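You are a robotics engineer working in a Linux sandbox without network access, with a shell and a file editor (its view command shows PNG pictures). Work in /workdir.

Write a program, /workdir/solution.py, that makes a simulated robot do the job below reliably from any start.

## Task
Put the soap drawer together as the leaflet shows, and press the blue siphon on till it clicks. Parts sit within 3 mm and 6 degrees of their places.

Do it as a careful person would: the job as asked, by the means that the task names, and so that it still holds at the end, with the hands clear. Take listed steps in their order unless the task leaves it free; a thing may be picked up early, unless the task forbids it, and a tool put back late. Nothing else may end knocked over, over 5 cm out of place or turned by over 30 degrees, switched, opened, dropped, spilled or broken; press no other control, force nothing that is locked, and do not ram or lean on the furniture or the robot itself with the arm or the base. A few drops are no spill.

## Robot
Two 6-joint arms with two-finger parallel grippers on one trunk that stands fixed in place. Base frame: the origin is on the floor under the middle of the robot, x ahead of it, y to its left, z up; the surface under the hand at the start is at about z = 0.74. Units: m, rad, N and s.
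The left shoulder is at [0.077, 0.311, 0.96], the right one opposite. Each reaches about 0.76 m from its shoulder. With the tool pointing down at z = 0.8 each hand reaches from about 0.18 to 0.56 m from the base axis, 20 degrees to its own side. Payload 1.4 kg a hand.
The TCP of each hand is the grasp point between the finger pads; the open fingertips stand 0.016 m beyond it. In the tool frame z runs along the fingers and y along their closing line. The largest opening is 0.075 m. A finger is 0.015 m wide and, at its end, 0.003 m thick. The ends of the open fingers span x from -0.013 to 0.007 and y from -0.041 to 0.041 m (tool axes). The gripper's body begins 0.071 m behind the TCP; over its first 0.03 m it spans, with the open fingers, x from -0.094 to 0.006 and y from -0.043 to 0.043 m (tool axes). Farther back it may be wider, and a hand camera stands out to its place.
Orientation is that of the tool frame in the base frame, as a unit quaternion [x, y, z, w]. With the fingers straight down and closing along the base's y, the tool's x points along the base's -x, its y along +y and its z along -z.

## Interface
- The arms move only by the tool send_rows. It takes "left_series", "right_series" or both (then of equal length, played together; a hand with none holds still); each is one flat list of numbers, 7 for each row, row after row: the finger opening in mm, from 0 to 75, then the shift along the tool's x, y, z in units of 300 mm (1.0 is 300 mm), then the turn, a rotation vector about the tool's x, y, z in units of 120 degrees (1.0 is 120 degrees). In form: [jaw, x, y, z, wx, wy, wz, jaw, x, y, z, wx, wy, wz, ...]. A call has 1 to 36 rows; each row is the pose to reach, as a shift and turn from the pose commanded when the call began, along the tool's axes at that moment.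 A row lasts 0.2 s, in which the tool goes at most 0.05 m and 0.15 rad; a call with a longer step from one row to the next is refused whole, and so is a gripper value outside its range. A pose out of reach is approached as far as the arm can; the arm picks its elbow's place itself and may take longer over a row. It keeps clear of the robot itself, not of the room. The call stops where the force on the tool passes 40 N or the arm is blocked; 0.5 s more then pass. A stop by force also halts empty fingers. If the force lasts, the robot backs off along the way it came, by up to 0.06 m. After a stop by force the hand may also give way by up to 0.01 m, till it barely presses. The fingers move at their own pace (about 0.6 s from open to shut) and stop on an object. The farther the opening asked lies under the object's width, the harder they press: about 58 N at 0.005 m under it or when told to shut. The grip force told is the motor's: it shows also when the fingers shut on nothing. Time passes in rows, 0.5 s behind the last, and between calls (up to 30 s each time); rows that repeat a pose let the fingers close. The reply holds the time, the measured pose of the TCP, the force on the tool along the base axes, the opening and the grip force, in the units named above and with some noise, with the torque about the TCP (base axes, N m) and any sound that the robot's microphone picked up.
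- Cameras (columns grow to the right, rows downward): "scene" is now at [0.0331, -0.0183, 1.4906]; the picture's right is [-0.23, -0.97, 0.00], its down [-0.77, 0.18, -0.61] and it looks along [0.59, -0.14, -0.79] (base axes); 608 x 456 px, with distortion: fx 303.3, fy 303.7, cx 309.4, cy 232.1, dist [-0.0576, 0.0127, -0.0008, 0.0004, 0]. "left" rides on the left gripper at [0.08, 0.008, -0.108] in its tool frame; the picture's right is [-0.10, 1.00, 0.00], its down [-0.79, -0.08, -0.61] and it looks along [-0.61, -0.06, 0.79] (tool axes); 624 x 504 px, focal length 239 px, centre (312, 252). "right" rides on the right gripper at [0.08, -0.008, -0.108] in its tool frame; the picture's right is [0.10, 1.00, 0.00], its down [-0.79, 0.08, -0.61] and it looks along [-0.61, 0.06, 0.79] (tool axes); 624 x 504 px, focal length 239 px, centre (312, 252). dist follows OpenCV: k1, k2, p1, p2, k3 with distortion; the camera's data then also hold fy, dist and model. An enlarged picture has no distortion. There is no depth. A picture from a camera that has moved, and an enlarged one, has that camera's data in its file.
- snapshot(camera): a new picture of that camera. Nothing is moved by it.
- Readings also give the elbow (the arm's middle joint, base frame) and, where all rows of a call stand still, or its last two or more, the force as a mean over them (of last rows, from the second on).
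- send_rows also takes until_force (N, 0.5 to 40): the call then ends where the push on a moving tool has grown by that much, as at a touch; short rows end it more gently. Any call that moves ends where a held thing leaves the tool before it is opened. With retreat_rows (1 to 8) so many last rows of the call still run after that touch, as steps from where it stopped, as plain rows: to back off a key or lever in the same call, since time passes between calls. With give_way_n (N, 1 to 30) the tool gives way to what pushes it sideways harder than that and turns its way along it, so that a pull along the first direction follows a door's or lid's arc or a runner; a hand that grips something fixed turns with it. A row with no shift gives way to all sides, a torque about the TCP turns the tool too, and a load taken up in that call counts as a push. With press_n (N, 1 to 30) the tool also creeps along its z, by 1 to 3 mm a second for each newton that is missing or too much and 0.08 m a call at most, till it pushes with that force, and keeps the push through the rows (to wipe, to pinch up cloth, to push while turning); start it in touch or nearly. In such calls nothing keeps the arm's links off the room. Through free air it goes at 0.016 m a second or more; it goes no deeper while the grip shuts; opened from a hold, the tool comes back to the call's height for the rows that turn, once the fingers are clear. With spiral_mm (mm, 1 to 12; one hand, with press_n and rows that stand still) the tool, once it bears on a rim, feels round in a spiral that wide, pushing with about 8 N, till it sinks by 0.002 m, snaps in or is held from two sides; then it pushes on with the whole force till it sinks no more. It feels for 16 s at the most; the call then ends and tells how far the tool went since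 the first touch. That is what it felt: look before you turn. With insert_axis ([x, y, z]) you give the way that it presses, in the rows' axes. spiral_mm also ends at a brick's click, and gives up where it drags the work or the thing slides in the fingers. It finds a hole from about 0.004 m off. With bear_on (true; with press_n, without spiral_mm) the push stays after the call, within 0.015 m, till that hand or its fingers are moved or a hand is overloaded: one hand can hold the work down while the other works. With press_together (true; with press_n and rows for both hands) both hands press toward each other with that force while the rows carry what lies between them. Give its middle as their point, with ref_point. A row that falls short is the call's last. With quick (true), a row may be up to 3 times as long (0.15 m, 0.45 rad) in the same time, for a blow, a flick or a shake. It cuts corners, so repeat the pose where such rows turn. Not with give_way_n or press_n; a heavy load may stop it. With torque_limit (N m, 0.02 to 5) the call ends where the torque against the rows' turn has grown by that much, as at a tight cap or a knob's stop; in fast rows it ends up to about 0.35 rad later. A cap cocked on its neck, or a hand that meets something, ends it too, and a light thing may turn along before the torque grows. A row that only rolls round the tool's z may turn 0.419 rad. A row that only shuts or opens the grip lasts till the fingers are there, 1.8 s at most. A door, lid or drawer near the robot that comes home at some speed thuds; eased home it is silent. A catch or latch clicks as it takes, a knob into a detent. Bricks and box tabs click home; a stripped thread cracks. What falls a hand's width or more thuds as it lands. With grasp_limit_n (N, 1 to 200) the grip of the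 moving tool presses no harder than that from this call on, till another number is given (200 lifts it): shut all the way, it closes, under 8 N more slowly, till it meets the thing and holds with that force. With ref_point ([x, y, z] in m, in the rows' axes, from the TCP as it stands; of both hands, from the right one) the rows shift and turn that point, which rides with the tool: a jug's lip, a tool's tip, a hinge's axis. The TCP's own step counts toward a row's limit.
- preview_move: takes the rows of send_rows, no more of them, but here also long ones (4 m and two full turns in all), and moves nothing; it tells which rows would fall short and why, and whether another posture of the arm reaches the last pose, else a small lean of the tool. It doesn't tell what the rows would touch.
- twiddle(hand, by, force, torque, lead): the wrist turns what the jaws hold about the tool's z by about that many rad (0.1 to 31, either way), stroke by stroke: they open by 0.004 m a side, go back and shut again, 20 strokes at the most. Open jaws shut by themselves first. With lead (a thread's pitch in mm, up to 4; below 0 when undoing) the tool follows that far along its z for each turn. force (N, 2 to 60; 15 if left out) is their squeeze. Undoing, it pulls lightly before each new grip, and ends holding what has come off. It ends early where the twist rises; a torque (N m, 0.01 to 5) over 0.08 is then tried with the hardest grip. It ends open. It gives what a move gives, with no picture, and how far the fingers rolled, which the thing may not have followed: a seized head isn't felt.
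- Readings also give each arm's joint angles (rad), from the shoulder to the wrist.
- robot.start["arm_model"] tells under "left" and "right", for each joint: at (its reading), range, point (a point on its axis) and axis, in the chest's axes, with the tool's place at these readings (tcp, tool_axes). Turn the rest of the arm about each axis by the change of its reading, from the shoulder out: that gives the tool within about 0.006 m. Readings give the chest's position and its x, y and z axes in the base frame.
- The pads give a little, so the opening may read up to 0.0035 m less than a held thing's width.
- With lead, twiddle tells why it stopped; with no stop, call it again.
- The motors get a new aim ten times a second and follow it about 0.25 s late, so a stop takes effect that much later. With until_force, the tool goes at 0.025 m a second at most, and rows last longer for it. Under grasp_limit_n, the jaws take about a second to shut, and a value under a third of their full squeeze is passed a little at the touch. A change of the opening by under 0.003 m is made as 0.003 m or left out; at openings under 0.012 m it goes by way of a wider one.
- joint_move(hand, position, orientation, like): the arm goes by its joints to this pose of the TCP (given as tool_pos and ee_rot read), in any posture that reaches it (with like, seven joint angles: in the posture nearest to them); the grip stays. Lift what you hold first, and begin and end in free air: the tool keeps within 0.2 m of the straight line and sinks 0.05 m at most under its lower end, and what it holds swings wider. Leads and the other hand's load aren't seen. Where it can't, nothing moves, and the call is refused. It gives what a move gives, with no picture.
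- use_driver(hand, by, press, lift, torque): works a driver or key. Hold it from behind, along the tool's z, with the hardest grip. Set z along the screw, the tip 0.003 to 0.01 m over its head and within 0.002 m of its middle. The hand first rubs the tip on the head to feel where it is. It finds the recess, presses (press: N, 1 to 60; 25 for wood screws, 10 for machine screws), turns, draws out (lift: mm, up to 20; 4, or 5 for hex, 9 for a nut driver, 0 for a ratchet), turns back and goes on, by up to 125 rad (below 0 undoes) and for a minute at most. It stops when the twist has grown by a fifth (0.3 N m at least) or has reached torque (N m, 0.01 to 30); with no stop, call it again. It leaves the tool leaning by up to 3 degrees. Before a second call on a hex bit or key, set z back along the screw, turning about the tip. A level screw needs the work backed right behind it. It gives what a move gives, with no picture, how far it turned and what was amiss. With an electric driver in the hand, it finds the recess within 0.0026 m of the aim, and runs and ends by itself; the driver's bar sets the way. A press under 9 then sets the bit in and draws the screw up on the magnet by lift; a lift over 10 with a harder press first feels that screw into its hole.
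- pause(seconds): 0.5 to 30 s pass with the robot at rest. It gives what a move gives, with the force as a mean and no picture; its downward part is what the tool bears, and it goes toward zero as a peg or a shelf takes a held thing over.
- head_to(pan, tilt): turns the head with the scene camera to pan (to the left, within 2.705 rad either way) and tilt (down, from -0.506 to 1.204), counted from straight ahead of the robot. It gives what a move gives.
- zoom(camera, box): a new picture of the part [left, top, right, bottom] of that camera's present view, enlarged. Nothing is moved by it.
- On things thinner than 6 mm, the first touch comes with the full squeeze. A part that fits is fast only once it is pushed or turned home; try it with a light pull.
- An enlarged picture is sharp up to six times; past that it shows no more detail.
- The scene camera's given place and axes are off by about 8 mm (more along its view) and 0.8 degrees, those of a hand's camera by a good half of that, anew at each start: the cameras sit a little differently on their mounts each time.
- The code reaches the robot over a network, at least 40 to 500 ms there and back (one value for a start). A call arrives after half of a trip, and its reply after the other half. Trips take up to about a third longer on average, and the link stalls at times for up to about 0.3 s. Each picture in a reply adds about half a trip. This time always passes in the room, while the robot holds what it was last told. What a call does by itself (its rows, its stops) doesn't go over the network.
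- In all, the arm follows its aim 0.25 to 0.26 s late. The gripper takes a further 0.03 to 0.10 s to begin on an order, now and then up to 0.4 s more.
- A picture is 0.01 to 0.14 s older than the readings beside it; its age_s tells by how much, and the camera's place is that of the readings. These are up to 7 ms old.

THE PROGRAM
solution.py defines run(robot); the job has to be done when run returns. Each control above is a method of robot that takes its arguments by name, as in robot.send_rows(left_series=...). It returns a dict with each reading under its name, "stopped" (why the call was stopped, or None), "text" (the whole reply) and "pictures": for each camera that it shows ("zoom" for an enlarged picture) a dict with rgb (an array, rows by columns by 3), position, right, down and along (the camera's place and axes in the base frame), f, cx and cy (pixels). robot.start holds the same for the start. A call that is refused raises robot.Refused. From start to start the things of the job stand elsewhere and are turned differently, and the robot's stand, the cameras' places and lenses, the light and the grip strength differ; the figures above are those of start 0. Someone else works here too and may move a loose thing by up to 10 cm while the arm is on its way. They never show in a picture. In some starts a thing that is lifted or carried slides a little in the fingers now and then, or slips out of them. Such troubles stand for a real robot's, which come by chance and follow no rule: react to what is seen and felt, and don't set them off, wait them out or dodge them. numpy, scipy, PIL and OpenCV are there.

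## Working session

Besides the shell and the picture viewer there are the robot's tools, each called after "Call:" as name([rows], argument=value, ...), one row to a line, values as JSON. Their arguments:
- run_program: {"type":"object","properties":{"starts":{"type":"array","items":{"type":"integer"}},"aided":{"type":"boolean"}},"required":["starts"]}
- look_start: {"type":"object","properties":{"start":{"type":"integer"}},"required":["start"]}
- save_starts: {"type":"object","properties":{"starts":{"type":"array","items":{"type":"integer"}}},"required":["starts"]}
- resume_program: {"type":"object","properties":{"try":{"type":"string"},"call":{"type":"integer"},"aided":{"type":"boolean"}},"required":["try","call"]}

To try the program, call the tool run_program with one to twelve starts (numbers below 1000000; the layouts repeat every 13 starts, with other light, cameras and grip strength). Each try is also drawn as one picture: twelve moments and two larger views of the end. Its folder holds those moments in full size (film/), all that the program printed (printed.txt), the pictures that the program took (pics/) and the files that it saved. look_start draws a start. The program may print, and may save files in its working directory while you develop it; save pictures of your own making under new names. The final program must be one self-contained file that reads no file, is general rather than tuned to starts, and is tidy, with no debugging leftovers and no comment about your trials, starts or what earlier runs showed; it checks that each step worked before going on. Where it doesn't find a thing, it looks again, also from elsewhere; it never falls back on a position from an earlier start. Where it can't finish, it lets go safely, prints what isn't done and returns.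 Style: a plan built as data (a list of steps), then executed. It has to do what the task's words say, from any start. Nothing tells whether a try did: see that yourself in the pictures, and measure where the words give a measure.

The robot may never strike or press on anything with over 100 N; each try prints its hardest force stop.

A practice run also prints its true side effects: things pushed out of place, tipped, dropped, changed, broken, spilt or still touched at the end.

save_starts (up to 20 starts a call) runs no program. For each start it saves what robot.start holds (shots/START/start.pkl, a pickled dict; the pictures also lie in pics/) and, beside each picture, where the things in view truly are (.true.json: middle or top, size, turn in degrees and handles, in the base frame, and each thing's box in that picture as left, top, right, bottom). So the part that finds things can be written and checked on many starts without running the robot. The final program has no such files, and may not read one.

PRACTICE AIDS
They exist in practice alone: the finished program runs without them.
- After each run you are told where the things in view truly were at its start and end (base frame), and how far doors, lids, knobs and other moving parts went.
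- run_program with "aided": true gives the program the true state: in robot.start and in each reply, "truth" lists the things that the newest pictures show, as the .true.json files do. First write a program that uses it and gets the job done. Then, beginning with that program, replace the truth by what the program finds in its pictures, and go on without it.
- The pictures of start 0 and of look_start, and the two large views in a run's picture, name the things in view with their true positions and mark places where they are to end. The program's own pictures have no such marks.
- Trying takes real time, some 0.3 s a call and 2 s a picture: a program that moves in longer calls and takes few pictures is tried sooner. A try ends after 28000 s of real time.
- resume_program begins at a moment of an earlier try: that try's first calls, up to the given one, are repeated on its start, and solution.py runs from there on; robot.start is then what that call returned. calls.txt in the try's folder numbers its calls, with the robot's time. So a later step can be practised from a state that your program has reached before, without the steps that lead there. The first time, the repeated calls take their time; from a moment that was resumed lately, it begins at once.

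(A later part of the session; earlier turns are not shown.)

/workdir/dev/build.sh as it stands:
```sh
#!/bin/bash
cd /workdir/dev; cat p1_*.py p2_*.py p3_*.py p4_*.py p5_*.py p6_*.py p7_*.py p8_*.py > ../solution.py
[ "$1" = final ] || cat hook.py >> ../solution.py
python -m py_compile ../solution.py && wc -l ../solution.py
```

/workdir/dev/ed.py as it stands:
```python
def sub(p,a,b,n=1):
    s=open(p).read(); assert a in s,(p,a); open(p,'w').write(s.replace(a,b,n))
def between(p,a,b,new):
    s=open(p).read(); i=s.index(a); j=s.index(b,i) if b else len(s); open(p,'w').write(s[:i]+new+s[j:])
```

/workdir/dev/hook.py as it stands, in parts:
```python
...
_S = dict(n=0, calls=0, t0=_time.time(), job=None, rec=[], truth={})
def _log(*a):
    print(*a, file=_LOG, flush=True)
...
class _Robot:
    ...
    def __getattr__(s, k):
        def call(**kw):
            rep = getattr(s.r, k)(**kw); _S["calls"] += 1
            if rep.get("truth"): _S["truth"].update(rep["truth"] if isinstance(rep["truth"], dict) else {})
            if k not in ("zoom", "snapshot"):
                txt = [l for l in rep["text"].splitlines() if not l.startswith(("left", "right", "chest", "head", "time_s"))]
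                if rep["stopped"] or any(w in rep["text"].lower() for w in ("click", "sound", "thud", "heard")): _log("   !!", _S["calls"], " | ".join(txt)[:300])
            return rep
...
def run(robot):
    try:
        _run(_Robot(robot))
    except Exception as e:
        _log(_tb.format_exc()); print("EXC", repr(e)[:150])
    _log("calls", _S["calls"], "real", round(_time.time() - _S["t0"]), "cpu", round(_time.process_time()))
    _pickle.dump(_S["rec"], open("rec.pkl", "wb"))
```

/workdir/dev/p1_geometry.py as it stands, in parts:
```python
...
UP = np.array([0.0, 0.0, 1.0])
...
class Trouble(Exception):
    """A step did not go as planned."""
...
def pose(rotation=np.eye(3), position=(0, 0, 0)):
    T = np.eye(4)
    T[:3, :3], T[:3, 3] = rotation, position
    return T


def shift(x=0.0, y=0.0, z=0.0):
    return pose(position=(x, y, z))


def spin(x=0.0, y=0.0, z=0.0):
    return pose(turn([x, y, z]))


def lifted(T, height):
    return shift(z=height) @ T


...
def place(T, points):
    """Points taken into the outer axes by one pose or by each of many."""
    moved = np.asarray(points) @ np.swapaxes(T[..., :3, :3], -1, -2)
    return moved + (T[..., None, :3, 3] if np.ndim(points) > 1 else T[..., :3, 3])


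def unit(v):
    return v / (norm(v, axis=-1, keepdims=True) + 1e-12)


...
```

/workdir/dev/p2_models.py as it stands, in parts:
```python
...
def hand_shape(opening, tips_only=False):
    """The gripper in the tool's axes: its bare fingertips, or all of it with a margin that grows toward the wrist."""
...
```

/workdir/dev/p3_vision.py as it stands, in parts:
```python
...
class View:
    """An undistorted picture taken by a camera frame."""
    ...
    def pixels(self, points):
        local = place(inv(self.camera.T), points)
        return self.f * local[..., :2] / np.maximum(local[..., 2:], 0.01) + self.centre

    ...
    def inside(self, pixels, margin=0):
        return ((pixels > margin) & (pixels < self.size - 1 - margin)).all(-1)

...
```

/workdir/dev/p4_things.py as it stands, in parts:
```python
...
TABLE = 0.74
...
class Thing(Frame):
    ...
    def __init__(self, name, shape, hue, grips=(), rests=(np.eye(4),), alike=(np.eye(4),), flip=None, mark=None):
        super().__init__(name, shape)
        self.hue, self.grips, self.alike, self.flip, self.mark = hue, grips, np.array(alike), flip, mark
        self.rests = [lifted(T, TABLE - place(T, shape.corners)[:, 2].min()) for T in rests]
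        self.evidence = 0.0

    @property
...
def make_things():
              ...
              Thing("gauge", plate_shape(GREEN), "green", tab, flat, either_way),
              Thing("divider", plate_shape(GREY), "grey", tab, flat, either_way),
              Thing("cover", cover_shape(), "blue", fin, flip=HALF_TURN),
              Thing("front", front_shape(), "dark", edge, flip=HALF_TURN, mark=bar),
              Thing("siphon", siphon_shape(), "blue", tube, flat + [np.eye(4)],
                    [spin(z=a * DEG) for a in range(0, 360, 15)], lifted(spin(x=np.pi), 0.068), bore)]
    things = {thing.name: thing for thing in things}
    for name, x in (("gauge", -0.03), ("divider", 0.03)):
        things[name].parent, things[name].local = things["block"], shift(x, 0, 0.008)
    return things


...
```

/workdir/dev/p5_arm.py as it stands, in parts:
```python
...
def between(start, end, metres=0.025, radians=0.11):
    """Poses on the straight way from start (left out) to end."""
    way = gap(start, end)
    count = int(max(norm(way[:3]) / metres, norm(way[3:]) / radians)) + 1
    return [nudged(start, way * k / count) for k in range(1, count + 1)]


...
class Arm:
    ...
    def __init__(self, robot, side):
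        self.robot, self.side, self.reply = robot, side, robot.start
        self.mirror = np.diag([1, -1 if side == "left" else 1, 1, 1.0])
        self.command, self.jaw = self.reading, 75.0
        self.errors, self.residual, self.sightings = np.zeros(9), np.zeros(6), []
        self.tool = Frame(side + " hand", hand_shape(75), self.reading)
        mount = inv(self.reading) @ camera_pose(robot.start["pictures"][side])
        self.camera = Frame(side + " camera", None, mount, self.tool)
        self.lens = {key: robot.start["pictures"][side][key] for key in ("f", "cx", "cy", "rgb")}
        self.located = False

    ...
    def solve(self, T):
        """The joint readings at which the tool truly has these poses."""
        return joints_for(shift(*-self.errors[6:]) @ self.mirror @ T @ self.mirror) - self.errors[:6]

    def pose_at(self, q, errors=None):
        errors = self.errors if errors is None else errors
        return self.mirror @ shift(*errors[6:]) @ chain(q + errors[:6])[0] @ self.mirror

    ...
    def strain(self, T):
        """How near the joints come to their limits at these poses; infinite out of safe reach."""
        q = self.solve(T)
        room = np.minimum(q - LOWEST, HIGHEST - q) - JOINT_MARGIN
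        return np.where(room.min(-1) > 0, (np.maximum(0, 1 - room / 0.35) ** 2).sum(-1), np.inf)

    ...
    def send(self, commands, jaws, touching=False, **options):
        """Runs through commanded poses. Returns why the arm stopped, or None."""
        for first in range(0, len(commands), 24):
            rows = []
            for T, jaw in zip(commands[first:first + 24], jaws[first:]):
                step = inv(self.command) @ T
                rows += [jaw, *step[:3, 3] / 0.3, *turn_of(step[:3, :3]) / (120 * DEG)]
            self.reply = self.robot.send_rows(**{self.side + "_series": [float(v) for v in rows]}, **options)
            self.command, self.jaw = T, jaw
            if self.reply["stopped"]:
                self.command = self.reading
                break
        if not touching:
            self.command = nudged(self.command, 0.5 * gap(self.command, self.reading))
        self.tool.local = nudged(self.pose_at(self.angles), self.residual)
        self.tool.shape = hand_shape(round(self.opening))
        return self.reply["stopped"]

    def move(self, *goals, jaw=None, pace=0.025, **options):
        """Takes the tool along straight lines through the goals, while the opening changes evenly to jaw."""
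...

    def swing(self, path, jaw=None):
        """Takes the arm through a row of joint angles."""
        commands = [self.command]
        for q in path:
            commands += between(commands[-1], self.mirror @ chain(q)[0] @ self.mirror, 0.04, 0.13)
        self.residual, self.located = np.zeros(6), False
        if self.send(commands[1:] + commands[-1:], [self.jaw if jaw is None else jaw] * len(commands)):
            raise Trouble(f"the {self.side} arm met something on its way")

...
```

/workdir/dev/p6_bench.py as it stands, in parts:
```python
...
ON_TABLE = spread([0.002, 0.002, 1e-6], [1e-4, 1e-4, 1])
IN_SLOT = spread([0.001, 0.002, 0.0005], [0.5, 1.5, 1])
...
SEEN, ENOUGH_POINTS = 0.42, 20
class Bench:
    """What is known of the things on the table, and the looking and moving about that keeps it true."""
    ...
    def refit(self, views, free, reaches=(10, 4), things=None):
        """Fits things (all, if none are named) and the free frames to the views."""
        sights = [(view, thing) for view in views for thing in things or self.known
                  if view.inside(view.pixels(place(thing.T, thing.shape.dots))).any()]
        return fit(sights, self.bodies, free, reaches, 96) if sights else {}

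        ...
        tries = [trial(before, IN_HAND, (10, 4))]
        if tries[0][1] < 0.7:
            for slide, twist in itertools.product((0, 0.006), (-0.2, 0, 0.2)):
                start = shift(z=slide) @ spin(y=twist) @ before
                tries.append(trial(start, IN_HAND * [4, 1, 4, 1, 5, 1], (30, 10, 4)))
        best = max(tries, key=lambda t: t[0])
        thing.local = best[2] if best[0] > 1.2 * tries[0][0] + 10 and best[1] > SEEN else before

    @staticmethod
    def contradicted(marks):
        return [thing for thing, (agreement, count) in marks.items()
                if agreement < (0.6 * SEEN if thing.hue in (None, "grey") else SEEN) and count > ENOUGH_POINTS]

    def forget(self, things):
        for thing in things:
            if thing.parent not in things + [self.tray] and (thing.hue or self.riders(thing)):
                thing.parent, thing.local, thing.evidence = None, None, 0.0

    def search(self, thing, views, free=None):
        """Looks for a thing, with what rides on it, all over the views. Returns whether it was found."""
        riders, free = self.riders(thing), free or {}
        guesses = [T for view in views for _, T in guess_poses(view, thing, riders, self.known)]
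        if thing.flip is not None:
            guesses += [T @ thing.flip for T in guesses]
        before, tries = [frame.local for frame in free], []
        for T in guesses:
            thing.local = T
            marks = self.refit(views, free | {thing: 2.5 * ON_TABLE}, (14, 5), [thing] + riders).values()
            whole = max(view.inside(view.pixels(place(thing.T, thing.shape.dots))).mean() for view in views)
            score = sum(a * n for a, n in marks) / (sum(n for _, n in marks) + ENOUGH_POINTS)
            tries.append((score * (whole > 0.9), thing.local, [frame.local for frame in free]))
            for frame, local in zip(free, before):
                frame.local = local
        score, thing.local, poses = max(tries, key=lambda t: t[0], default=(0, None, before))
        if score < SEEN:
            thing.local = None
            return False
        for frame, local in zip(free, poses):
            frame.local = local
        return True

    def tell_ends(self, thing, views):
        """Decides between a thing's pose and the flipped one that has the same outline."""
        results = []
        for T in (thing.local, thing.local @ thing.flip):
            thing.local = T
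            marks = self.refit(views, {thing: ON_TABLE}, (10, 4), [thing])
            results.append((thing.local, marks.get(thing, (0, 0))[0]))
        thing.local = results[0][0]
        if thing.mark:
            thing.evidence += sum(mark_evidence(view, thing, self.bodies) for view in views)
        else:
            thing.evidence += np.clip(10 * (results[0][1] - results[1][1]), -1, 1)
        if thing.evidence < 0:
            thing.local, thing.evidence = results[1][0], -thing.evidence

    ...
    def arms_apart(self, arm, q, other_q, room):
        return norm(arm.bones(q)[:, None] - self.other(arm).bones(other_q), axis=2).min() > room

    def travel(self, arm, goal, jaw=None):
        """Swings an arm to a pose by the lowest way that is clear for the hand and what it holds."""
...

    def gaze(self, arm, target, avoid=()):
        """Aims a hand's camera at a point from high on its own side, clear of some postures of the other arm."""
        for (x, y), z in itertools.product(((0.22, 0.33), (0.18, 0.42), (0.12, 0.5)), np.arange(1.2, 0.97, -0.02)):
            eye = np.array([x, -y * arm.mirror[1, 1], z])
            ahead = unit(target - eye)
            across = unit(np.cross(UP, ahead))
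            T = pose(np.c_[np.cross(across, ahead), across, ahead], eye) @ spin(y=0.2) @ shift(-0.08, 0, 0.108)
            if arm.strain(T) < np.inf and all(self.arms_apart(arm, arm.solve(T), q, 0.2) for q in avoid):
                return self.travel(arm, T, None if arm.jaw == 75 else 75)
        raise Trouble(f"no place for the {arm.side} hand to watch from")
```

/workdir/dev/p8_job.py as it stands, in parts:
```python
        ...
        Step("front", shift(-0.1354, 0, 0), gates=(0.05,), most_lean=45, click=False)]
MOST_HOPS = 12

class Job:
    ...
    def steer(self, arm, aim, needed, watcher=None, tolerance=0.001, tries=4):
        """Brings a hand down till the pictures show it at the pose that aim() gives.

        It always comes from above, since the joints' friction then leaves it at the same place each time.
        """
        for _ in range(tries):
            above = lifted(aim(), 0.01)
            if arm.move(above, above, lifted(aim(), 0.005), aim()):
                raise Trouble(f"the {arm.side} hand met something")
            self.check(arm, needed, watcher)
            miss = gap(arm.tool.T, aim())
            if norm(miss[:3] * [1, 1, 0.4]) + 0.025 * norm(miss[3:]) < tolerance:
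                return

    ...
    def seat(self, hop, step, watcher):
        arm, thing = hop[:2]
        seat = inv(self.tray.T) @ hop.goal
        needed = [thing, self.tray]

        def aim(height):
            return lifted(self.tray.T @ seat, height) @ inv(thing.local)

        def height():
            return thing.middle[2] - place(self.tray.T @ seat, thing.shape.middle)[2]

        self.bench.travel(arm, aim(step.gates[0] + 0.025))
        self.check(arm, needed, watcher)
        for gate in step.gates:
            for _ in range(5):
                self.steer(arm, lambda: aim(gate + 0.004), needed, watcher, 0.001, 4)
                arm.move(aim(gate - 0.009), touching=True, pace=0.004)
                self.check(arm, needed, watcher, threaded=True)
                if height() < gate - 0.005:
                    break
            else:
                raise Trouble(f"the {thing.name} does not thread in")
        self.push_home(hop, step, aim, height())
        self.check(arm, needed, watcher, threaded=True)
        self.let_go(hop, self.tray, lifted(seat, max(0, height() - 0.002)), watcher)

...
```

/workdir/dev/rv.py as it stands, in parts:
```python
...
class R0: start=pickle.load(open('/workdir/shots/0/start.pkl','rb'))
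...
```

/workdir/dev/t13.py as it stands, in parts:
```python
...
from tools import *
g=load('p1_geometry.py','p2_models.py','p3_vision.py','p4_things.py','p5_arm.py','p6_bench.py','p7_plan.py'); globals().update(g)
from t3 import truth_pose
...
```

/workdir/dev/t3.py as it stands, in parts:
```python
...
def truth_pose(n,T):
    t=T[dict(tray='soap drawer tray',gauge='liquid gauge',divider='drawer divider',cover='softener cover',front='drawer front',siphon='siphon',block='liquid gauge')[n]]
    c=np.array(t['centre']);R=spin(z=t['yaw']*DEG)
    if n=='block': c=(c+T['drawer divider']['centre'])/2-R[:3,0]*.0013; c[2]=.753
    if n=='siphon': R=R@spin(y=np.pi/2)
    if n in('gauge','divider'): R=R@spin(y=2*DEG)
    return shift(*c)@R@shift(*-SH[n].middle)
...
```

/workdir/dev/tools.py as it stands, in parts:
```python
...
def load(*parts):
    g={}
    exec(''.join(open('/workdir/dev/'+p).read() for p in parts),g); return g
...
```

```bash
cd /workdir; L=runs/019_start3/log.txt; sed -n '/^seat c56/,/^seat c123/p' $L | cut -c1-175 | grep -v -e table -e 'jaw[1-9][0-9]'; sed -n '/^seat c251/,/^let_go c276/p' $L | cut -c1-175; cd dev; python rv.py 019_start3 13:0 13:1 14:0 14:1 17 19 -c 3 -s .7
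```

```text
seat c56 t66 
  look#10 c60 r tool[3.6 -1.9 -1.0 -1.0 1.1 0.5] tr0.88/613 ga0.68/311 co0.91/319 bl0.77/157 slid[-0.9 0.0 2.5 0.1 -1.0 0.1] seat[5.2 -0.9 74.3 -0.1 0.8 0.0]
  look#11 c63 r tool[-0.3 -1.7 0.1 -0.0 0.1 0.0] tr0.90/353 ga0.66/265 co0.92/231 slid[-0.8 0.1 0.2 -0.2 -0.8 0.1] seat[-2.5 -1.5 53.0 0.4 0.8 0.0]
  look#12 c66 r tool[0.2 0.3 0.3 -0.0 -0.1 -0.2] tr0.91/356 ga0.67/265 co0.91/230 slid[-0.0 0.1 0.3 0.0 0.0 -0.0] seat[0.6 2.0 57.8 0.5 -0.1 0.2]
  look#13 c69 r tool[-0.1 -0.3 -0.2 -0.1 0.1 -0.1] tr0.90/350 ga0.65/265 co0.92/232 slid[0.1 -0.1 -0.3 0.0 -0.1 -0.0] seat[-1.6 -0.4 53.9 -0.1 -0.0 0.3]
  look#14 c72 r tool[-0.2 0.7 0.1 0.0 -0.1 0.1] tr0.91/358 ga0.64/264 co0.93/230 slid[0.0 0.0 -0.1 -0.1 -0.0 0.0] seat[-0.7 0.4 56.6 0.0 -0.1 0.2]
   !! 73 stopped in row 5 (right hand): the held thing left the tool; the commanded pose is now the measured one
   send c73 r n5 jaw0.0 read-cmd[1.1 0.3 2.4 0.0 -0.1 -0.0] F[-0.8 -0.4 -0.1]
  look#15 c75 r tool[-0.4 0.0 0.3 -0.0 -0.0 0.1] tr0.91/369 ga0.13/238 co0.91/216 slid[0.5 -0.3 -0.3 -0.4 -0.5 -0.1] seat[0.4 -0.6 45.8 0.5 0.3 0.4] LOST gauge
   send c76 r n10 jaw0.0 read-cmd[-2.1 -2.5 16.7 0.1 0.6 -0.3] F[-3.1 -2.9 29.2]
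  look#16 c78 r tool[-0.0 0.3 0.1 0.0 0.0 0.0] tr0.46/483 ga0.24/118 co0.00/108 slid[-0.0 -0.6 0.3 -0.9 -0.0 -0.1] seat[-3.2 -1.5 12.7 0.2 1.4 0.2] LOST gauge,cover
let_go c78 t95 
  look#17 c82 r tool[-0.2 -0.3 -1.0 -0.1 -0.2 -0.0] tr0.87/640 ga0.26/153 co0.89/126 LOST gauge
  look#19 c93 l tool[-0.3 0.8 -0.1 0.2 -0.0 0.0] tr0.75/640 bl0.64/122 ga0.19/103 di0.48/18 co0.85/129 LOST gauge
close_on c93 t108 gauge/right lean 10>9 w3 from [446.   0. 752.] to [446.   0. 743.]
  look#20 c96 r tool[1.8 -0.6 0.7 -0.3 0.1 0.2] tr0.89/418 ga0.58/207
  look#21 c98 r tool[0.1 0.0 0.2 -0.0 0.1 0.0] tr0.90/71 ga0.54/172
  look#22 c100 r tool[0.0 0.2 -0.1 -0.0 0.0 0.0] ga0.42/163 LOST gauge
RECOVER the gauge is not where it was
  look#24 c113 l tool[-0.7 -1.0 -0.8 -0.1 -0.1 -0.3] tr0.75/640 bl0.68/123 ga0.19/103 di0.48/18 co0.87/123 LOST gauge
close_on c113 t138 gauge/right lean 10>9 w3 from [446.  -0. 752.] to [446.  -0. 743.]
  look#25 c116 r tool[1.8 -0.3 0.7 -0.3 0.2 0.3] tr0.89/422 ga0.59/209
  look#26 c118 r tool[-0.1 -0.1 -0.4 -0.1 0.1 0.0] tr0.91/78 ga0.54/169
  look#27 c120 r tool[0.1 0.2 0.3 0.0 0.1 0.0] ga0.43/162
   send c121 r n2 jaw2.2 read-cmd[0.0 -0.3 -0.9 0.1 0.0 -0.1] F[1.2 2.3 3.9]
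  look#28 c123 r tool[-0.8 -0.6 -0.6 -0.2 -0.0 0.0] ga0.70/149 co0.93/245 slid[0.8 -0.1 0.5 -0.5 -1.4 0.1] seat[0.8 -0.8 64.7 1.7 0.6 0.4]
seat c123 t161 
seat c251 t336 
  look#67 c255 r tool[1.3 -0.1 0.3 -0.0 0.0 0.4] tr0.88/870 bl0.74/335 di0.39/193 si0.72/319 slid[0.3 -0.3 -0.7 0.1 -0.3 -0.0] seat[2.7 -0.3 55.2 -0.3 -0.3 -0.1]
  look#68 c258 r tool[0.4 -0.3 -0.3 0.0 0.3 0.0] tr0.89/622 di0.42/141 si0.68/210 slid[0.0 -0.1 -0.3 0.0 -0.1 -0.0] seat[0.7 -1.7 34.1 -0.3 -0.0 -0.0]
  look#69 c261 r tool[-0.3 0.3 -0.1 -0.0 0.0 0.1] tr0.88/623 di0.44/139 si0.68/208 slid[0.0 -0.1 0.0 0.1 0.0 -0.0] seat[0.5 -1.5 32.6 -0.2 -0.1 0.0]
  look#70 c264 r tool[0.1 0.1 -0.1 0.0 0.1 -0.0] tr0.89/621 di0.44/146 si0.67/210 slid[0.0 -0.1 -0.1 0.0 -0.1 -0.0] seat[1.1 -1.1 34.3 -0.3 -0.0 0.0]
  look#71 c267 r tool[-0.1 -0.1 0.5 0.0 -0.1 -0.1] tr0.88/631 di0.46/141 si0.69/208 slid[-0.0 0.0 0.1 -0.0 0.1 -0.0] seat[0.9 -1.3 33.0 -0.1 -0.2 0.1]
   send c268 r n5 jaw16.6 read-cmd[-0.8 -0.3 0.7 0.0 0.0 0.1] F[0.5 0.6 0.8]
  look#72 c270 r tool[0.1 -0.0 -0.1 -0.0 -0.1 -0.0] tr0.88/635 di0.45/137 si0.64/178 slid[-0.2 -0.1 0.0 0.1 -0.1 -0.0] seat[-0.0 -0.4 21.1 0.0 -0.2 0.0]
   send c271 r n6 jaw16.6 read-cmd[-0.1 0.4 4.8 0.0 -0.2 0.1] F[ 1.7  2.1 12. ]
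   send c272 r n3 jaw16.6 read-cmd[-0.5 0.0 8.0 -0.1 0.1 -0.0] F[ 1.1  0.9 15.9]
   !! 273 heard: snap
   send c273 r n3 jaw16.6 read-cmd[-0.3 0.1 10.4 -0.0 -0.0 -0.0] F[ 2.1  0.7 20.9]
   send c274 r n2 jaw16.6 read-cmd[-0.2 0.3 0.1 0.1 -0.1 -0.0] F[-2.5 -1.9 -1.8]
  look#73 c276 r tool[0.0 -0.1 -0.1 -0.0 -0.1 0.0] tr0.86/603 si0.65/139 slid[-0.1 0.0 0.0 -0.0 -0.0 -0.0] seat[0.2 -0.1 1.0 0.1 -0.2 -0.0]
let_go c276 t370 
```

View /tmp/a.png

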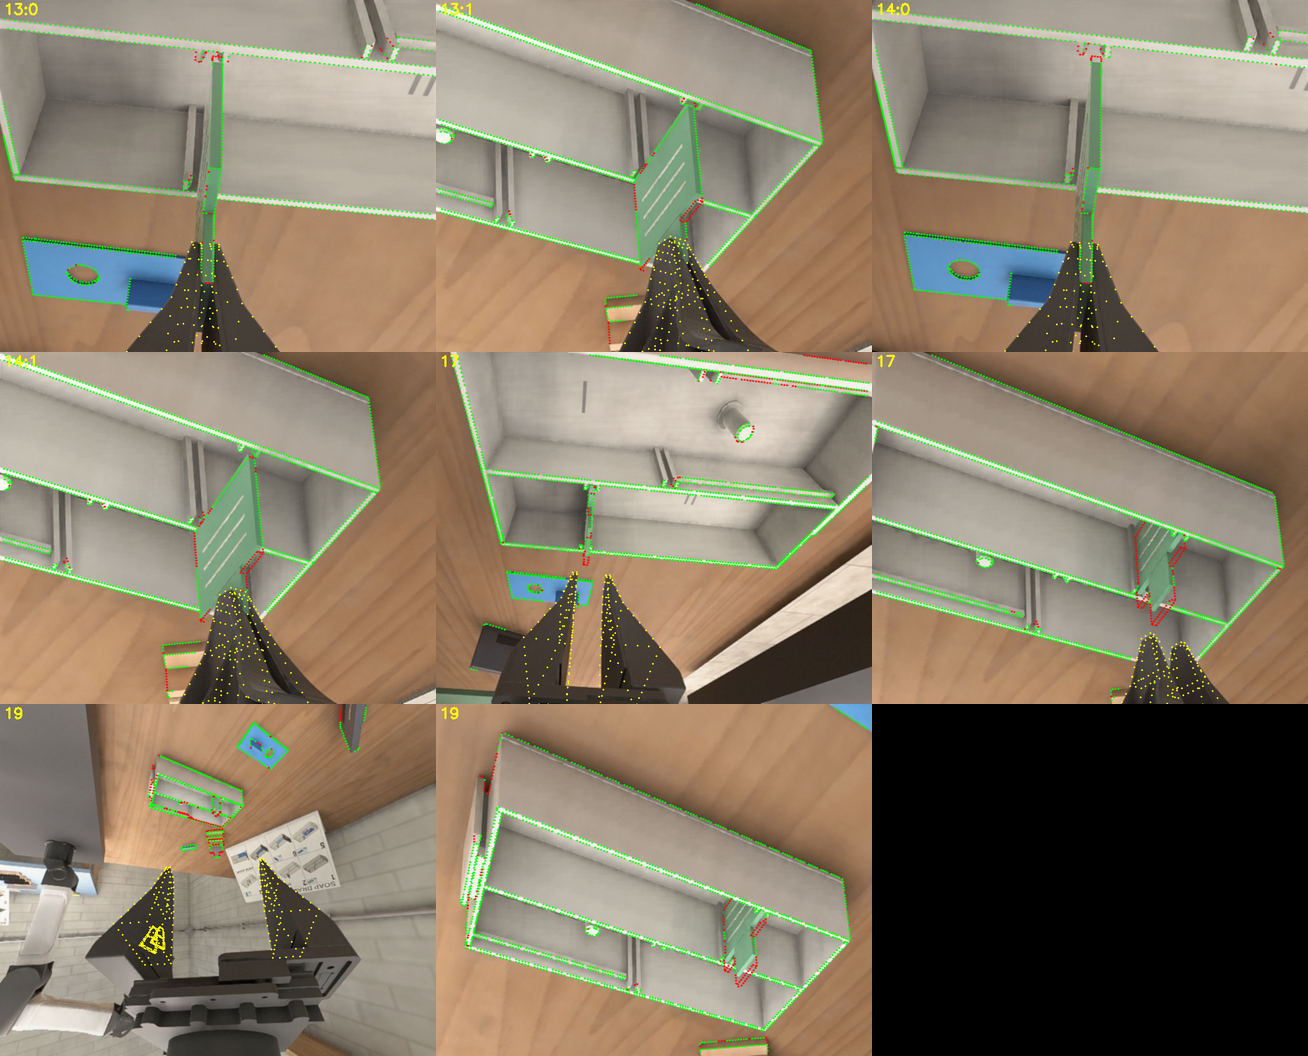

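```bash
cd /workdir/dev; python - <<'EOF'
from ed import *
sub('p5_arm.py','''        self.tool.shape = hand_shape(round(self.opening))
        return''','''        self.tool.shape = hand_shape(round(self.opening))
        if "left the tool" in (self.reply["stopped"] or ""):
            raise Trouble(f"it slipped out of the {self.side} hand")
        return''')
sub('p5_arm.py','''    def swing(''','''    def settle(self, goal):
        """Comes down on a pose with every joint turning the same way as last time, so that friction repeats itself."""
        def aside(height, share):
            return self.pose_at(self.solve(lifted(goal, height)) + share * np.array([0.01, 0, 0, 0, 0.02, 0.02]))

        return self.move(aside(0.01, 1), aside(0.01, 1), aside(0.005, 0.3), lifted(goal, 0.002), goal)

    def swing(''')
between('p8_job.py','        """Brings a hand down till','                raise Trouble(f"the {arm.side} hand met','''        """Brings a hand down till the pictures show it at the pose that aim() gives."""
        for _ in range(tries):
            if arm.settle(aim()):
''')
sub('p8_job.py','needed, watcher, 0.001, 4)','needed, watcher, 0.0013, 3)')
between('p6_bench.py','    def gaze(',None,'''    def gaze(self, arm, target, avoid=()):
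        """Aims a hand's camera at a point from high on its own side, clear of some postures of the other arm."""
        stands = ((0.22, 0.33), (0.2, 0.42), (0.3, 0.5), (0.16, 0.5), (0.3, 0.6), (0.2, 0.62))
        for room, (x, y), z in itertools.product((0.2, 0.15), stands, np.arange(1.2, 0.97, -0.02)):
            eye = np.array([x, -y * arm.mirror[1, 1], z])
            ahead = unit(target - eye)
            across = unit(np.cross(UP, ahead))
            for tip in (0.2, 0.0, -0.25):
                T = pose(np.c_[np.cross(across, ahead), across, ahead], eye) @ spin(y=tip) @ shift(-0.08, 0, 0.108)
                if (T[2, 3] > TABLE + 0.15 and arm.strain(T) < np.inf
                        and all(self.arms_apart(arm, arm.solve(T), q, room) for q in avoid)):
                    return self.travel(arm, T, None if arm.jaw == 75 else 75)
        self.travel(arm, arm.home)
''')
sub('p5_arm.py','self.command, self.jaw = self.reading, 75.0','self.command, self.home, self.jaw = self.reading, self.reading, 75.0')
sub('p4_things.py','''        self.evidence = 0.0
''','''        self.evidence, self.berths = 0.0, []
''')
sub('p4_things.py','''        things[name].parent, things[name].local = things["block"], shift(x, 0, 0.008)
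''','''        things[name].berths.append((things["block"], shift(x, 0, 0.008)))
        things[name].parent, things[name].local = things[name].berths[0]
''')
between('p6_bench.py','        before, tries = [frame.local for frame in free], []','    def tell_ends','''        guesses = [(None, T) for T in guesses] + [berth for berth in thing.berths if berth[0].known]
        before, tries = [frame.local for frame in free], []
        for thing.parent, thing.local in guesses:
            looseness = IN_SLOT if thing.parent else 2.5 * ON_TABLE
            marks = self.refit(views, free | {thing: looseness}, (14, 5), [thing] + riders).values()
            whole = max(view.inside(view.pixels(place(thing.T, thing.shape.dots))).mean() for view in views)
            score = sum(a * n for a, n in marks) / (sum(n for _, n in marks) + ENOUGH_POINTS)
            tries.append((score * (whole > 0.9), thing.parent, thing.local, [frame.local for frame in free]))
            for frame, local in zip(free, before):
                frame.local = local
        score, thing.parent, thing.local, poses = max(tries, key=lambda t: t[0], default=(0, None, None, before))
        if score < SEEN:
            thing.parent, thing.local = None, None
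            return False
        for frame, local in zip(free, poses):
            frame.local = local
        return True

''')
sub('p8_job.py','''        self.bench.travel(arm, aim(step.gates[0] + 0.025))
''','''        thing.berths.append((self.tray, seat))
        self.bench.travel(arm, aim(step.gates[0] + 0.025))
''')
sub('p8_job.py','MOST_HOPS = 12','MOST_HOPS = 8')
sub('hook.py','''    _log("calls"''','''    _log("calls"''')
sub('hook.py','''_log("   !!", _S["calls"], " | ".join(txt)[:300])''','''_log("   !!", _S["calls"], f"t{rep['time_s']:.0f}", " | ".join(txt)[:300].replace("; the commanded pose is now the measured one", ""))''')
EOF
cat > /workdir/dev/sm.sh <<'EOF'
#!/bin/bash
# compact summary of logs
for d in /workdir/runs/$1*; do echo "== $(basename $d)"; grep -E '^(close_on|drag|seat|set_down|DONE|RECOVER|calls)|!!|Error|Trouble:' $d/log.txt | sed -E 's/ (from|to) \[[^]]*\]//g; s/close_on c[0-9]+ //; s/^(seat|set_down) c([0-9]+) t[0-9]+ /\1@\2/; s/ lean /:/; s/stopped in row [0-9]+ //; s/ +/ /g' | cut -c1-110 | tr '\n' ';'; echo; done
EOF
chmod +x sm.sh; ./build.sh
```

```text
1622 ../solution.py
```

Call:
run_program(starts=[3,2])

```text
start 3: the program ran to its end; ended at 122 s after 94 calls; force stops 0; side effects: sd flap is still touched; picture: runs/020_start3/film.png
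truly, at the start (base frame, m): soap drawer tray middle [0.388, -0.025, 0.767], turned 2.0 degrees; liquid gauge middle [0.558, -0.199, 0.785], turned -56.0 degrees; drawer divider middle [0.591, -0.249, 0.785], turned -56.0 degrees; softener cover middle [0.477, 0.161, 0.752], turned -1.0 degrees; drawer front middle [0.53, 0.313, 0.779], turned 64.0 degrees; siphon middle [0.494, -0.344, 0.749], turned -136.0 degrees
truly, at the end (base frame, m): soap drawer tray middle [0.388, -0.025, 0.767], turned 2.0 degrees; liquid gauge middle [0.495, 0.005, 0.856], turned 2.0 degrees; drawer divider middle [0.591, -0.249, 0.785], turned -56.0 degrees; softener cover middle [0.477, 0.161, 0.752], turned -1.0 degrees; drawer front middle [0.53, 0.313, 0.779], turned 64.0 degrees; siphon middle [0.494, -0.344, 0.749], turned -136.0 degrees; slotted block middle [0.574, -0.223, 0.753], turned -56.0 degrees; soap drawer leaflet middle [0.835, -0.129, 0.873], turned -109.0 degrees
gauge: the tray is not where it was
EXC Trouble('still holding')

start 2: the program ran to its end; ended at 103 s after 82 calls; force stops 0; side effects: none; picture: runs/020_start2/film.png
truly, at the start (base frame, m): soap drawer tray middle [0.471, -0.019, 0.767], turned -168.0 degrees; drawer divider middle [0.481, -0.303, 0.785], turned -108.0 degrees; softener cover middle [0.508, 0.193, 0.752], turned 99.0 degrees; drawer front middle [0.638, 0.162, 0.779], turned -133.0 degrees; siphon middle [0.635, -0.165, 0.749], turned 35.0 degrees; slotted block middle [0.49, -0.273, 0.753], turned -108.0 degrees
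truly, at the end (base frame, m): soap drawer tray middle [0.471, -0.019, 0.767], turned -168.0 degrees; liquid gauge middle [0.499, -0.246, 0.785], turned -108.0 degrees; drawer divider middle [0.481, -0.303, 0.785], turned -108.0 degrees; softener cover middle [0.508, 0.193, 0.752], turned 99.0 degrees; drawer front middle [0.638, 0.162, 0.779], turned -133.0 degrees; siphon middle [0.635, -0.165, 0.749], turned 35.0 degrees; slotted block middle [0.49, -0.273, 0.753], turned -108.0 degrees
EXC Trouble('the gauge is nowhere to be seen')
```

```bash
cd /workdir; dev/sm.sh 020
```

```text
== 020_start2
<run_path>.Trouble: the gauge is nowhere to be seen;calls 82 real 88 cpu 18;
== 020_start3
t90 gauge/right:20>20 w3;seat@90;RECOVER the tray is not where it was;<run_path>.Trouble: the tray is not where it was;<run_path>.Trouble: still holding;calls 94 real 112 cpu 25;
```

```bash
cd /workdir; grep -v -e anchor -e send runs/020_start3/log.txt | cut -c1-160 | head -42 | tr '\n' ';' | sed 's/  */ /g'; echo; echo; grep -v -e anchor -e send runs/020_start2/log.txt | cut -c1-100 | head -30 | tr '\n' ';' | sed 's/  */ /g'; cd dev; python rv.py 020_start3 1:1 2:1 020_start2 1:1 2:1 -c 2 -s .6
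```

```text
fingers left True [-1.1 2.9 3.2 -0.3 0.1 0.1];fingers right True [-1.2 -1.1 -4.9 0.3 0.0 -0.1];STEP gauge; search tray False; search tray [460. -1. 740.]; table#1 c14 known ['tr']; search block [ 594. -202. 740.]; search cover [496. 184. 740.]; search front [549. 335. 740.]; search siphon False; search tray [384. -3. 740.]; table#2 c24 known ['tr', 'bl', 'ga', 'di', 'co', 'fr']; search siphon False; table#3 c34 known ['tr', 'fr']; search block [ 618. -204. 740.]; search cover False; search siphon [ 568. -307. 749.]; table#4 c43 known ['tr', 'bl', 'di']; search gauge False; search cover [501. 175. 740.]; search front [546. 324. 740.]; search siphon [ 504. -309. 749.]; table#5 c54 known ['tr', 'co', 'fr', 'si']; search block [ 548. -207. 740.]; search gauge [ 530. -183. 748.]; table#6 c64 known ['tr', 'bl', 'di']; search gauge False; search cover [435. 173. 740.]; search front [482. 323. 740.]; search siphon [ 508. -355. 749.]; table#7 c76 known ['tr', 'bl', 'di', 'co', 'fr', 'si']; search gauge [ 527. -185. 748.]; look#8 c80 l tool[0.7 -0.5 0.8 0.4 -0.1 -0.1] bl0.04/120 ga0.00/54 di0.01/48 LOST block,gauge,divider;close_on c80 t90 gauge/right lean 20>20 w3 from [ 528. -185. 748.] to [464. 19. 743.]; look#9 c83 r tool[-4.9 5.7 -7.2 -0.3 0.2 0.4] tr0.43/324 bl0.80/588 ga0.65/283 si0.00/30 LOST siphon; look#10 c85 r tool[-0.0 -0.0 -0.2 -0.0 -0.0 -0.0] bl0.87/320 ga0.78/193; look#11 c87 r tool[-0.0 0.0 0.0 -0.1 -0.0 0.0] bl0.83/320 ga0.75/188; look#12 c90 r tool[-0.2 -0.9 -1.0 0.1 0.1 0.0] tr0.00/27 bl0.86/256 ga0.82/131 di0.58/137 slid[-0.1 -0.1 0.2 0.0 -0.1 -0.1] LOST tray;seat c90 t116 ; look#13 c94 r tool[-6.5 -1.7 -2.4 -0.6 -0.3 0.2] tr0.41/421 ga0.50/273 co0.94/310 bl0.02/320 slid[0.0 0.0 0.0 -0.1 0.0 0.0] seat[-4.1 -3.3 75.8 -0.7 -0.4 0.0];RECOVER the tray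 is not where it was;Traceback (most recent call last):;

fingers left True [-0.2 -2.6 -0.9 -0.1 -0.0 0.1];fingers right True [-1.2 1.4 -3.1 -0.2 -0.0 0.1];STEP gauge; search tray [498. 7. 740.]; search tray [502. -4. 740.]; table#1 c14 known ['tr']; search block False; search cover [500. 189. 740.]; search front False; search siphon False; table#2 c26 known ['tr']; search block False; search cover [544. 210. 740.]; search front [678. 186. 740.]; search siphon [ 639. -138. 749.]; table#3 c40 known ['tr', 'co', 'fr', 'si']; search block False; table#4 c52 known ['tr', 'co']; search block False; search front False; search siphon [ 646. -140. 749.]; table#5 c62 known ['tr', 'co']; search block False; search front [649. 212. 740.]; search siphon [ 572. -154. 749.]; table#6 c72 known ['tr', 'co', 'fr', 'si']; search block False; table#7 c82 known ['tr', 'co', 'fr', 'si']; search block False;Traceback (most recent call last):;Traceback (most recent call last):
  File "/workdir/dev/rv.py", line 22, in <module>
    for v in (V if not k else [V[int(k)]]):
                               ~^^^^^^^^
IndexError: list index out of range
```

View /tmp/a.png

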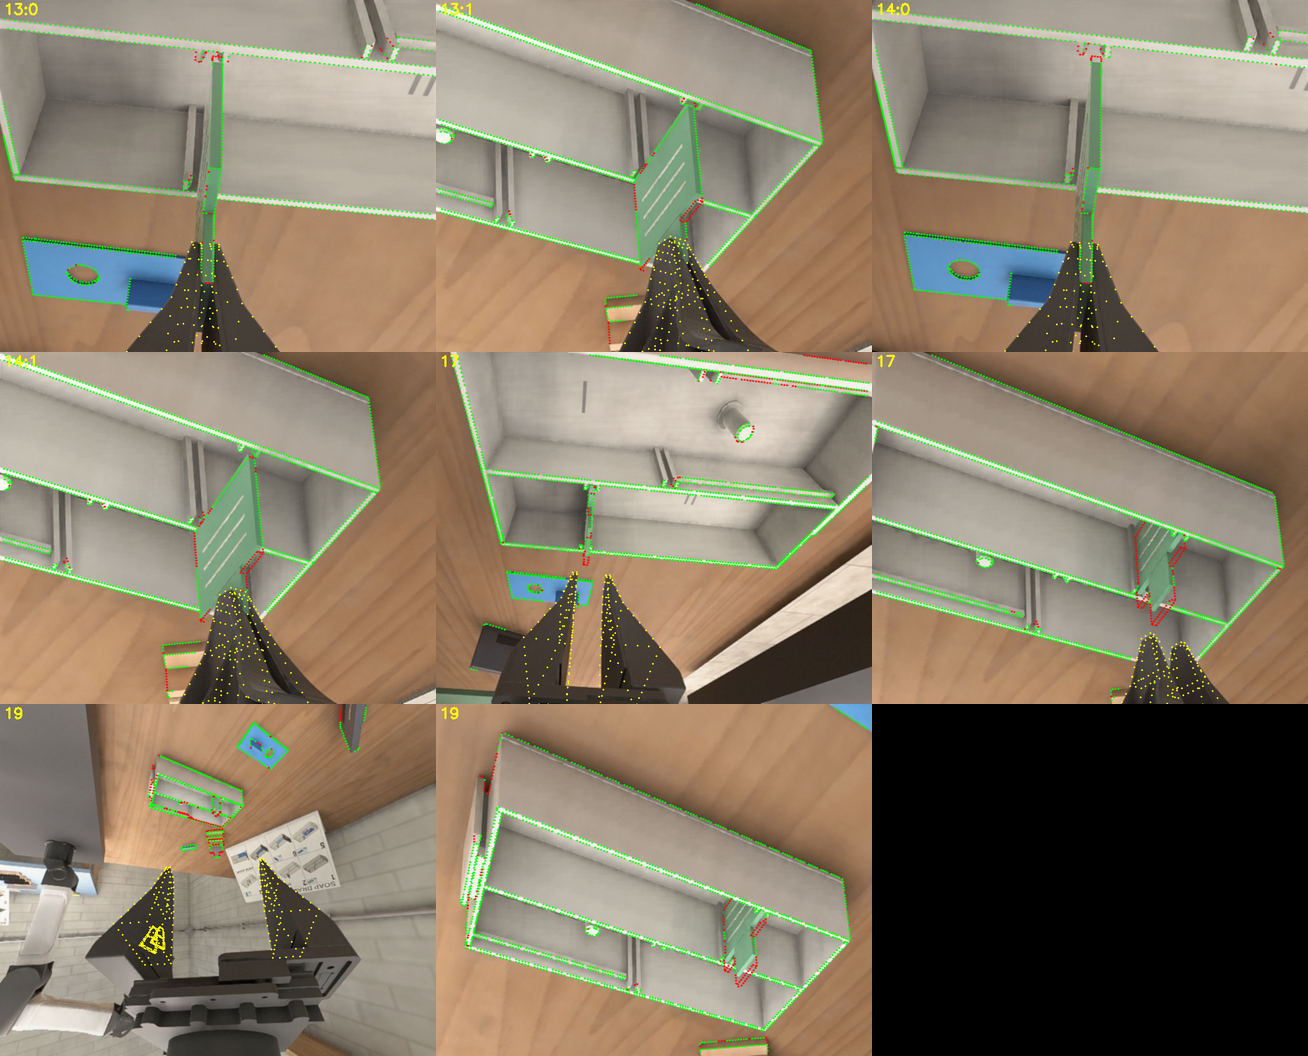

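```bash
cd /workdir/dev; python rv.py 020_start3 1:0 2:0 2:1 020_start2 1:0 1:1 2:1 -c 2 -s .6
```

```text
(no output)
```

View /tmp/a.png

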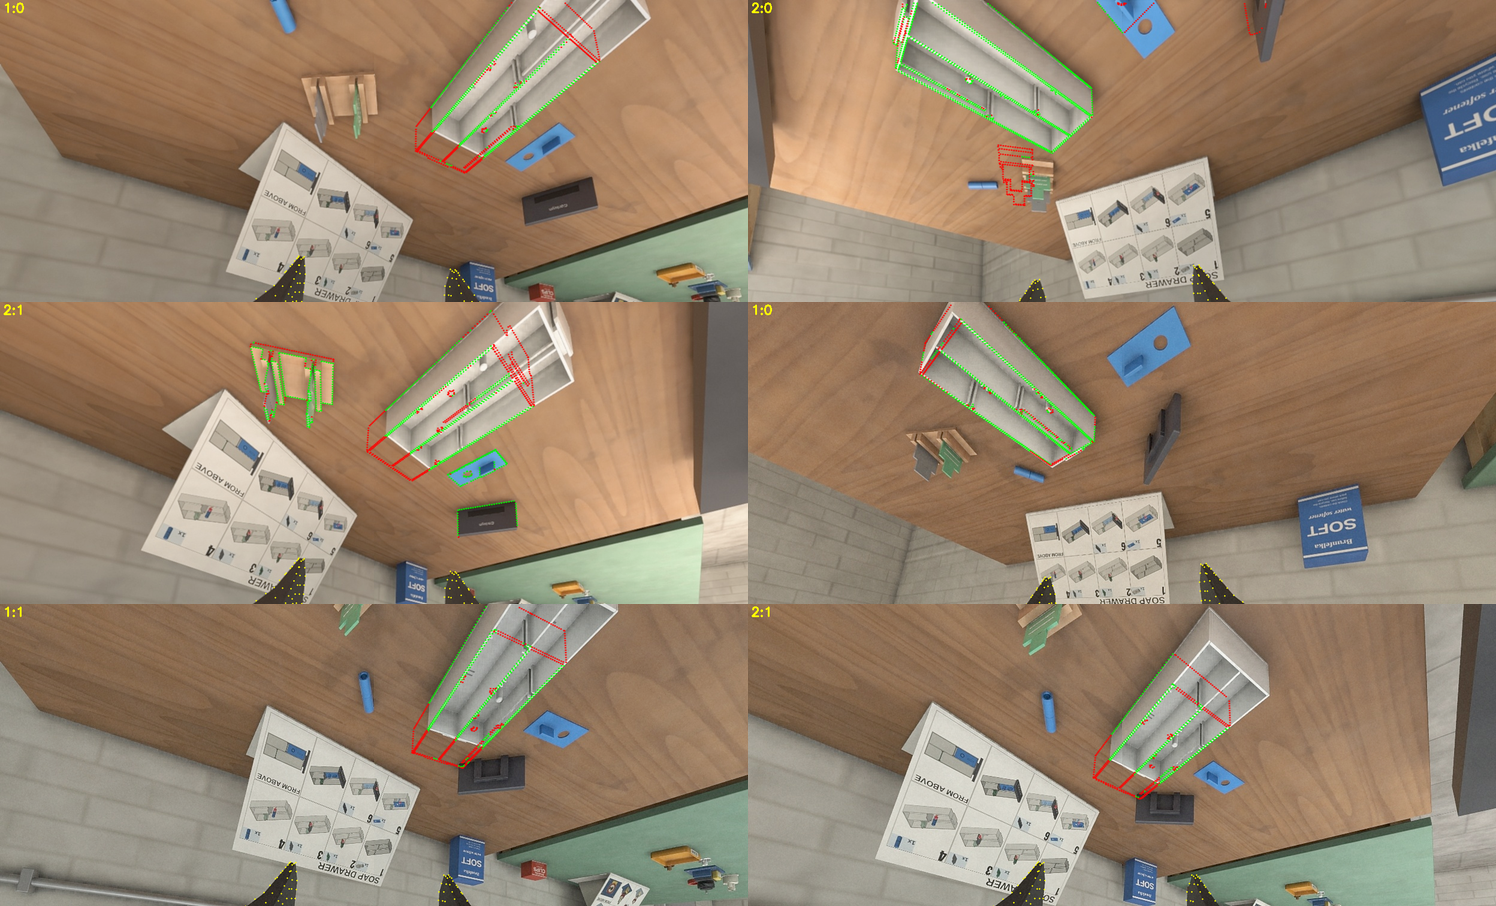

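```bash
cd /workdir/dev; python - <<'EOF'
from ed import *
between('p6_bench.py','        stands = (',"        self.travel(arm, arm.home)",'''        stands = ((0.22, 0.33), (0.2, 0.42), (0.3, 0.5), (0.16, 0.5), (0.3, 0.6), (0.2, 0.62))
        for room, (x, y), z in itertools.product((0.2, 0.15), stands, np.arange(1.2, 0.97, -0.02)):
            eye = np.array([x, -y * arm.mirror[1, 1], z])
            ahead = unit(target - eye)
            across = unit(np.cross(UP, ahead))
            T = pose(np.c_[np.cross(across, ahead), across, ahead], eye) @ spin(y=0.2) @ shift(-0.08, 0, 0.108)
            if (T[2, 3] > TABLE + 0.15 and arm.strain(T) < np.inf
                    and all(self.arms_apart(arm, arm.solve(T), q, room) for q in avoid)):
                return self.travel(arm, T, None if arm.jaw == 75 else 75)
''')
sub('p6_bench.py','''            whole = max(view.inside(view.pixels(place(thing.T, thing.shape.dots))).mean() for view in views)
''','')
sub('p6_bench.py','(score * (whole > 0.9), thing','(score, thing')
sub('p6_bench.py','''        if score < SEEN:
''','''        if score < (0.55 if thing is self.tray else SEEN) or not self.in_sight(thing, views):
''')
sub('p6_bench.py','''    def tell_ends''','''    @staticmethod
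    def in_sight(thing, views):
        return any(view.inside(view.pixels(place(thing.T, thing.shape.dots))).mean() > 0.85 for view in views)

    def tell_ends''')
EOF
cat > t16.py <<'EOF'
from rv import *
from t3 import truth_pose
B=Bench(R0); L=[pickle.load(open(f'../runs/{13 if s<38 else 12:03d}_start{s}/data.pkl','rb'))['truth'] for s in range(26,39)]
def travel(arm,T,j=None): arm.tool.local=T
B.travel=travel
for x in(.42,.46,.5,.54,.58):
  for y in(0,.08,.15,.22):
    V=[]
    for a in B.arms: B.gaze(a,(x,-y*a.mirror[1,1],TABLE)); V.append(View(dict(rgb=np.zeros((504,1248,3),np.uint8),f=478,cx=624,cy=504),a.camera))
    ins=np.array([[[v.inside(v.pixels(place(truth_pose(n,T),B.things[n].shape.corners)),25).all() for v in V] for n in('tray','block','cover','front','siphon')] for T in L])
    print(x,y,B.arms[0].camera.T[:3,3].round(2),ins[:,0].all(1).sum(),ins.any(2).all(1).sum(),ins.sum(),end=' | ')
  print()
EOF
python t16.py
```

```text
0.42 0 [0.23 0.33 1.14] 12 11 98 | 0.42 0.08 [0.23 0.33 1.14] 9 6 88 | 0.42 0.15 [0.23 0.34 1.14] 2 5 64 | 0.42 0.22 [0.22 0.34 1.14] 0 2 58 | 
0.46 0 [0.23 0.33 1.16] 12 13 101 | 0.46 0.08 [0.23 0.34 1.16] 12 12 106 | 0.46 0.15 [0.23 0.34 1.16] 6 9 90 | 0.46 0.22 [0.22 0.34 1.16] 3 4 79 | 
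0.5 0 [0.23 0.33 1.16] 12 13 100 | 0.5 0.08 [0.23 0.34 1.16] 13 13 109 | 0.5 0.15 [0.23 0.34 1.16] 11 13 110 | 0.5 0.22 [0.22 0.34 1.16] 7 11 104 | 
0.54 0 [0.23 0.34 1.18] 11 13 96 | 0.54 0.08 [0.23 0.34 1.18] 13 12 109 | 0.54 0.15 [0.22 0.34 1.18] 13 13 116 | 0.54 0.22 [0.22 0.34 1.18] 12 11 114 | 
0.58 0 [0.23 0.34 1.18] 9 13 93 | 0.58 0.08 [0.23 0.34 1.18] 11 13 104 | 0.58 0.15 [0.22 0.34 1.18] 12 12 113 | 0.58 0.22 [0.22 0.34 1.18] 11 9 114 | 
```

```bash
cd /workdir/dev; python - <<'EOF'
from ed import *
between('p6_bench.py','LOOKOUTS =','SEEN,','''LOOKOUTS = ((0.53, 0.12), (0.43, 0.0), (0.6, 0.22), (0.45, 0.3), (0.3, 0.35), (0.68, 0.0), (0.3, 0.0))
''')
EOF
./build.sh
```

```text
1624 ../solution.py
```

Call:
run_program(starts=[3,2])

```text
start 3: the program ran to its end; ended at 426 s after 313 calls; force stops 0; side effects: none; picture: runs/021_start3/film.png
truly, at the start (base frame, m): soap drawer tray middle [0.388, -0.025, 0.767], turned 2.0 degrees; liquid gauge middle [0.558, -0.199, 0.785], turned -56.0 degrees; drawer divider middle [0.591, -0.249, 0.785], turned -56.0 degrees; softener cover middle [0.477, 0.161, 0.752], turned -1.0 degrees; drawer front middle [0.53, 0.313, 0.779], turned 64.0 degrees; siphon middle [0.494, -0.344, 0.749], turned -136.0 degrees
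truly, at the end (base frame, m): soap drawer tray middle [0.39, -0.024, 0.767], turned 2.0 degrees; liquid gauge middle [0.443, 0.007, 0.781], turned 2.0 degrees; drawer divider middle [0.396, -0.052, 0.781], turned 2.0 degrees; softener cover middle [0.334, -0.056, 0.798], turned 2.0 degrees; drawer front middle [0.545, 0.255, 0.751], turned 35.0 degrees; siphon middle [0.355, -0.054, 0.781], turned -177.0 degrees
front: it slipped out of the left hand
EXC Trouble('the front is nowhere to be seen')

start 2: the program ran to its end; ended at 338 s after 217 calls; force stops 0; side effects: sd siphon is still touched; picture: runs/021_start2/film.png
truly, at the start (base frame, m): soap drawer tray middle [0.471, -0.019, 0.767], turned -168.0 degrees; drawer divider middle [0.481, -0.303, 0.785], turned -108.0 degrees; softener cover middle [0.508, 0.193, 0.752], turned 99.0 degrees; drawer front middle [0.638, 0.162, 0.779], turned -133.0 degrees; siphon middle [0.635, -0.165, 0.749], turned 35.0 degrees; slotted block middle [0.49, -0.273, 0.753], turned -108.0 degrees
truly, at the end (base frame, m): soap drawer tray middle [0.411, 0.005, 0.767], turned -166.0 degrees; liquid gauge middle [0.367, -0.037, 0.781], turned 14.0 degrees; drawer divider middle [0.4, 0.033, 0.781], turned 14.0 degrees; softener cover middle [0.508, 0.193, 0.752], turned 99.0 degrees; drawer front middle [0.638, 0.162, 0.779], turned -133.0 degrees; siphon middle [0.327, -0.221, 0.805], turned 30.0 degrees; slotted block middle [0.49, -0.274, 0.753], turned -108.0 degrees
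gauge: the fingers shut to 6.0 mm on the tray
siphon: the siphon is not where it was
siphon: no clear way for the right arm
EXC Trouble('still holding')
```

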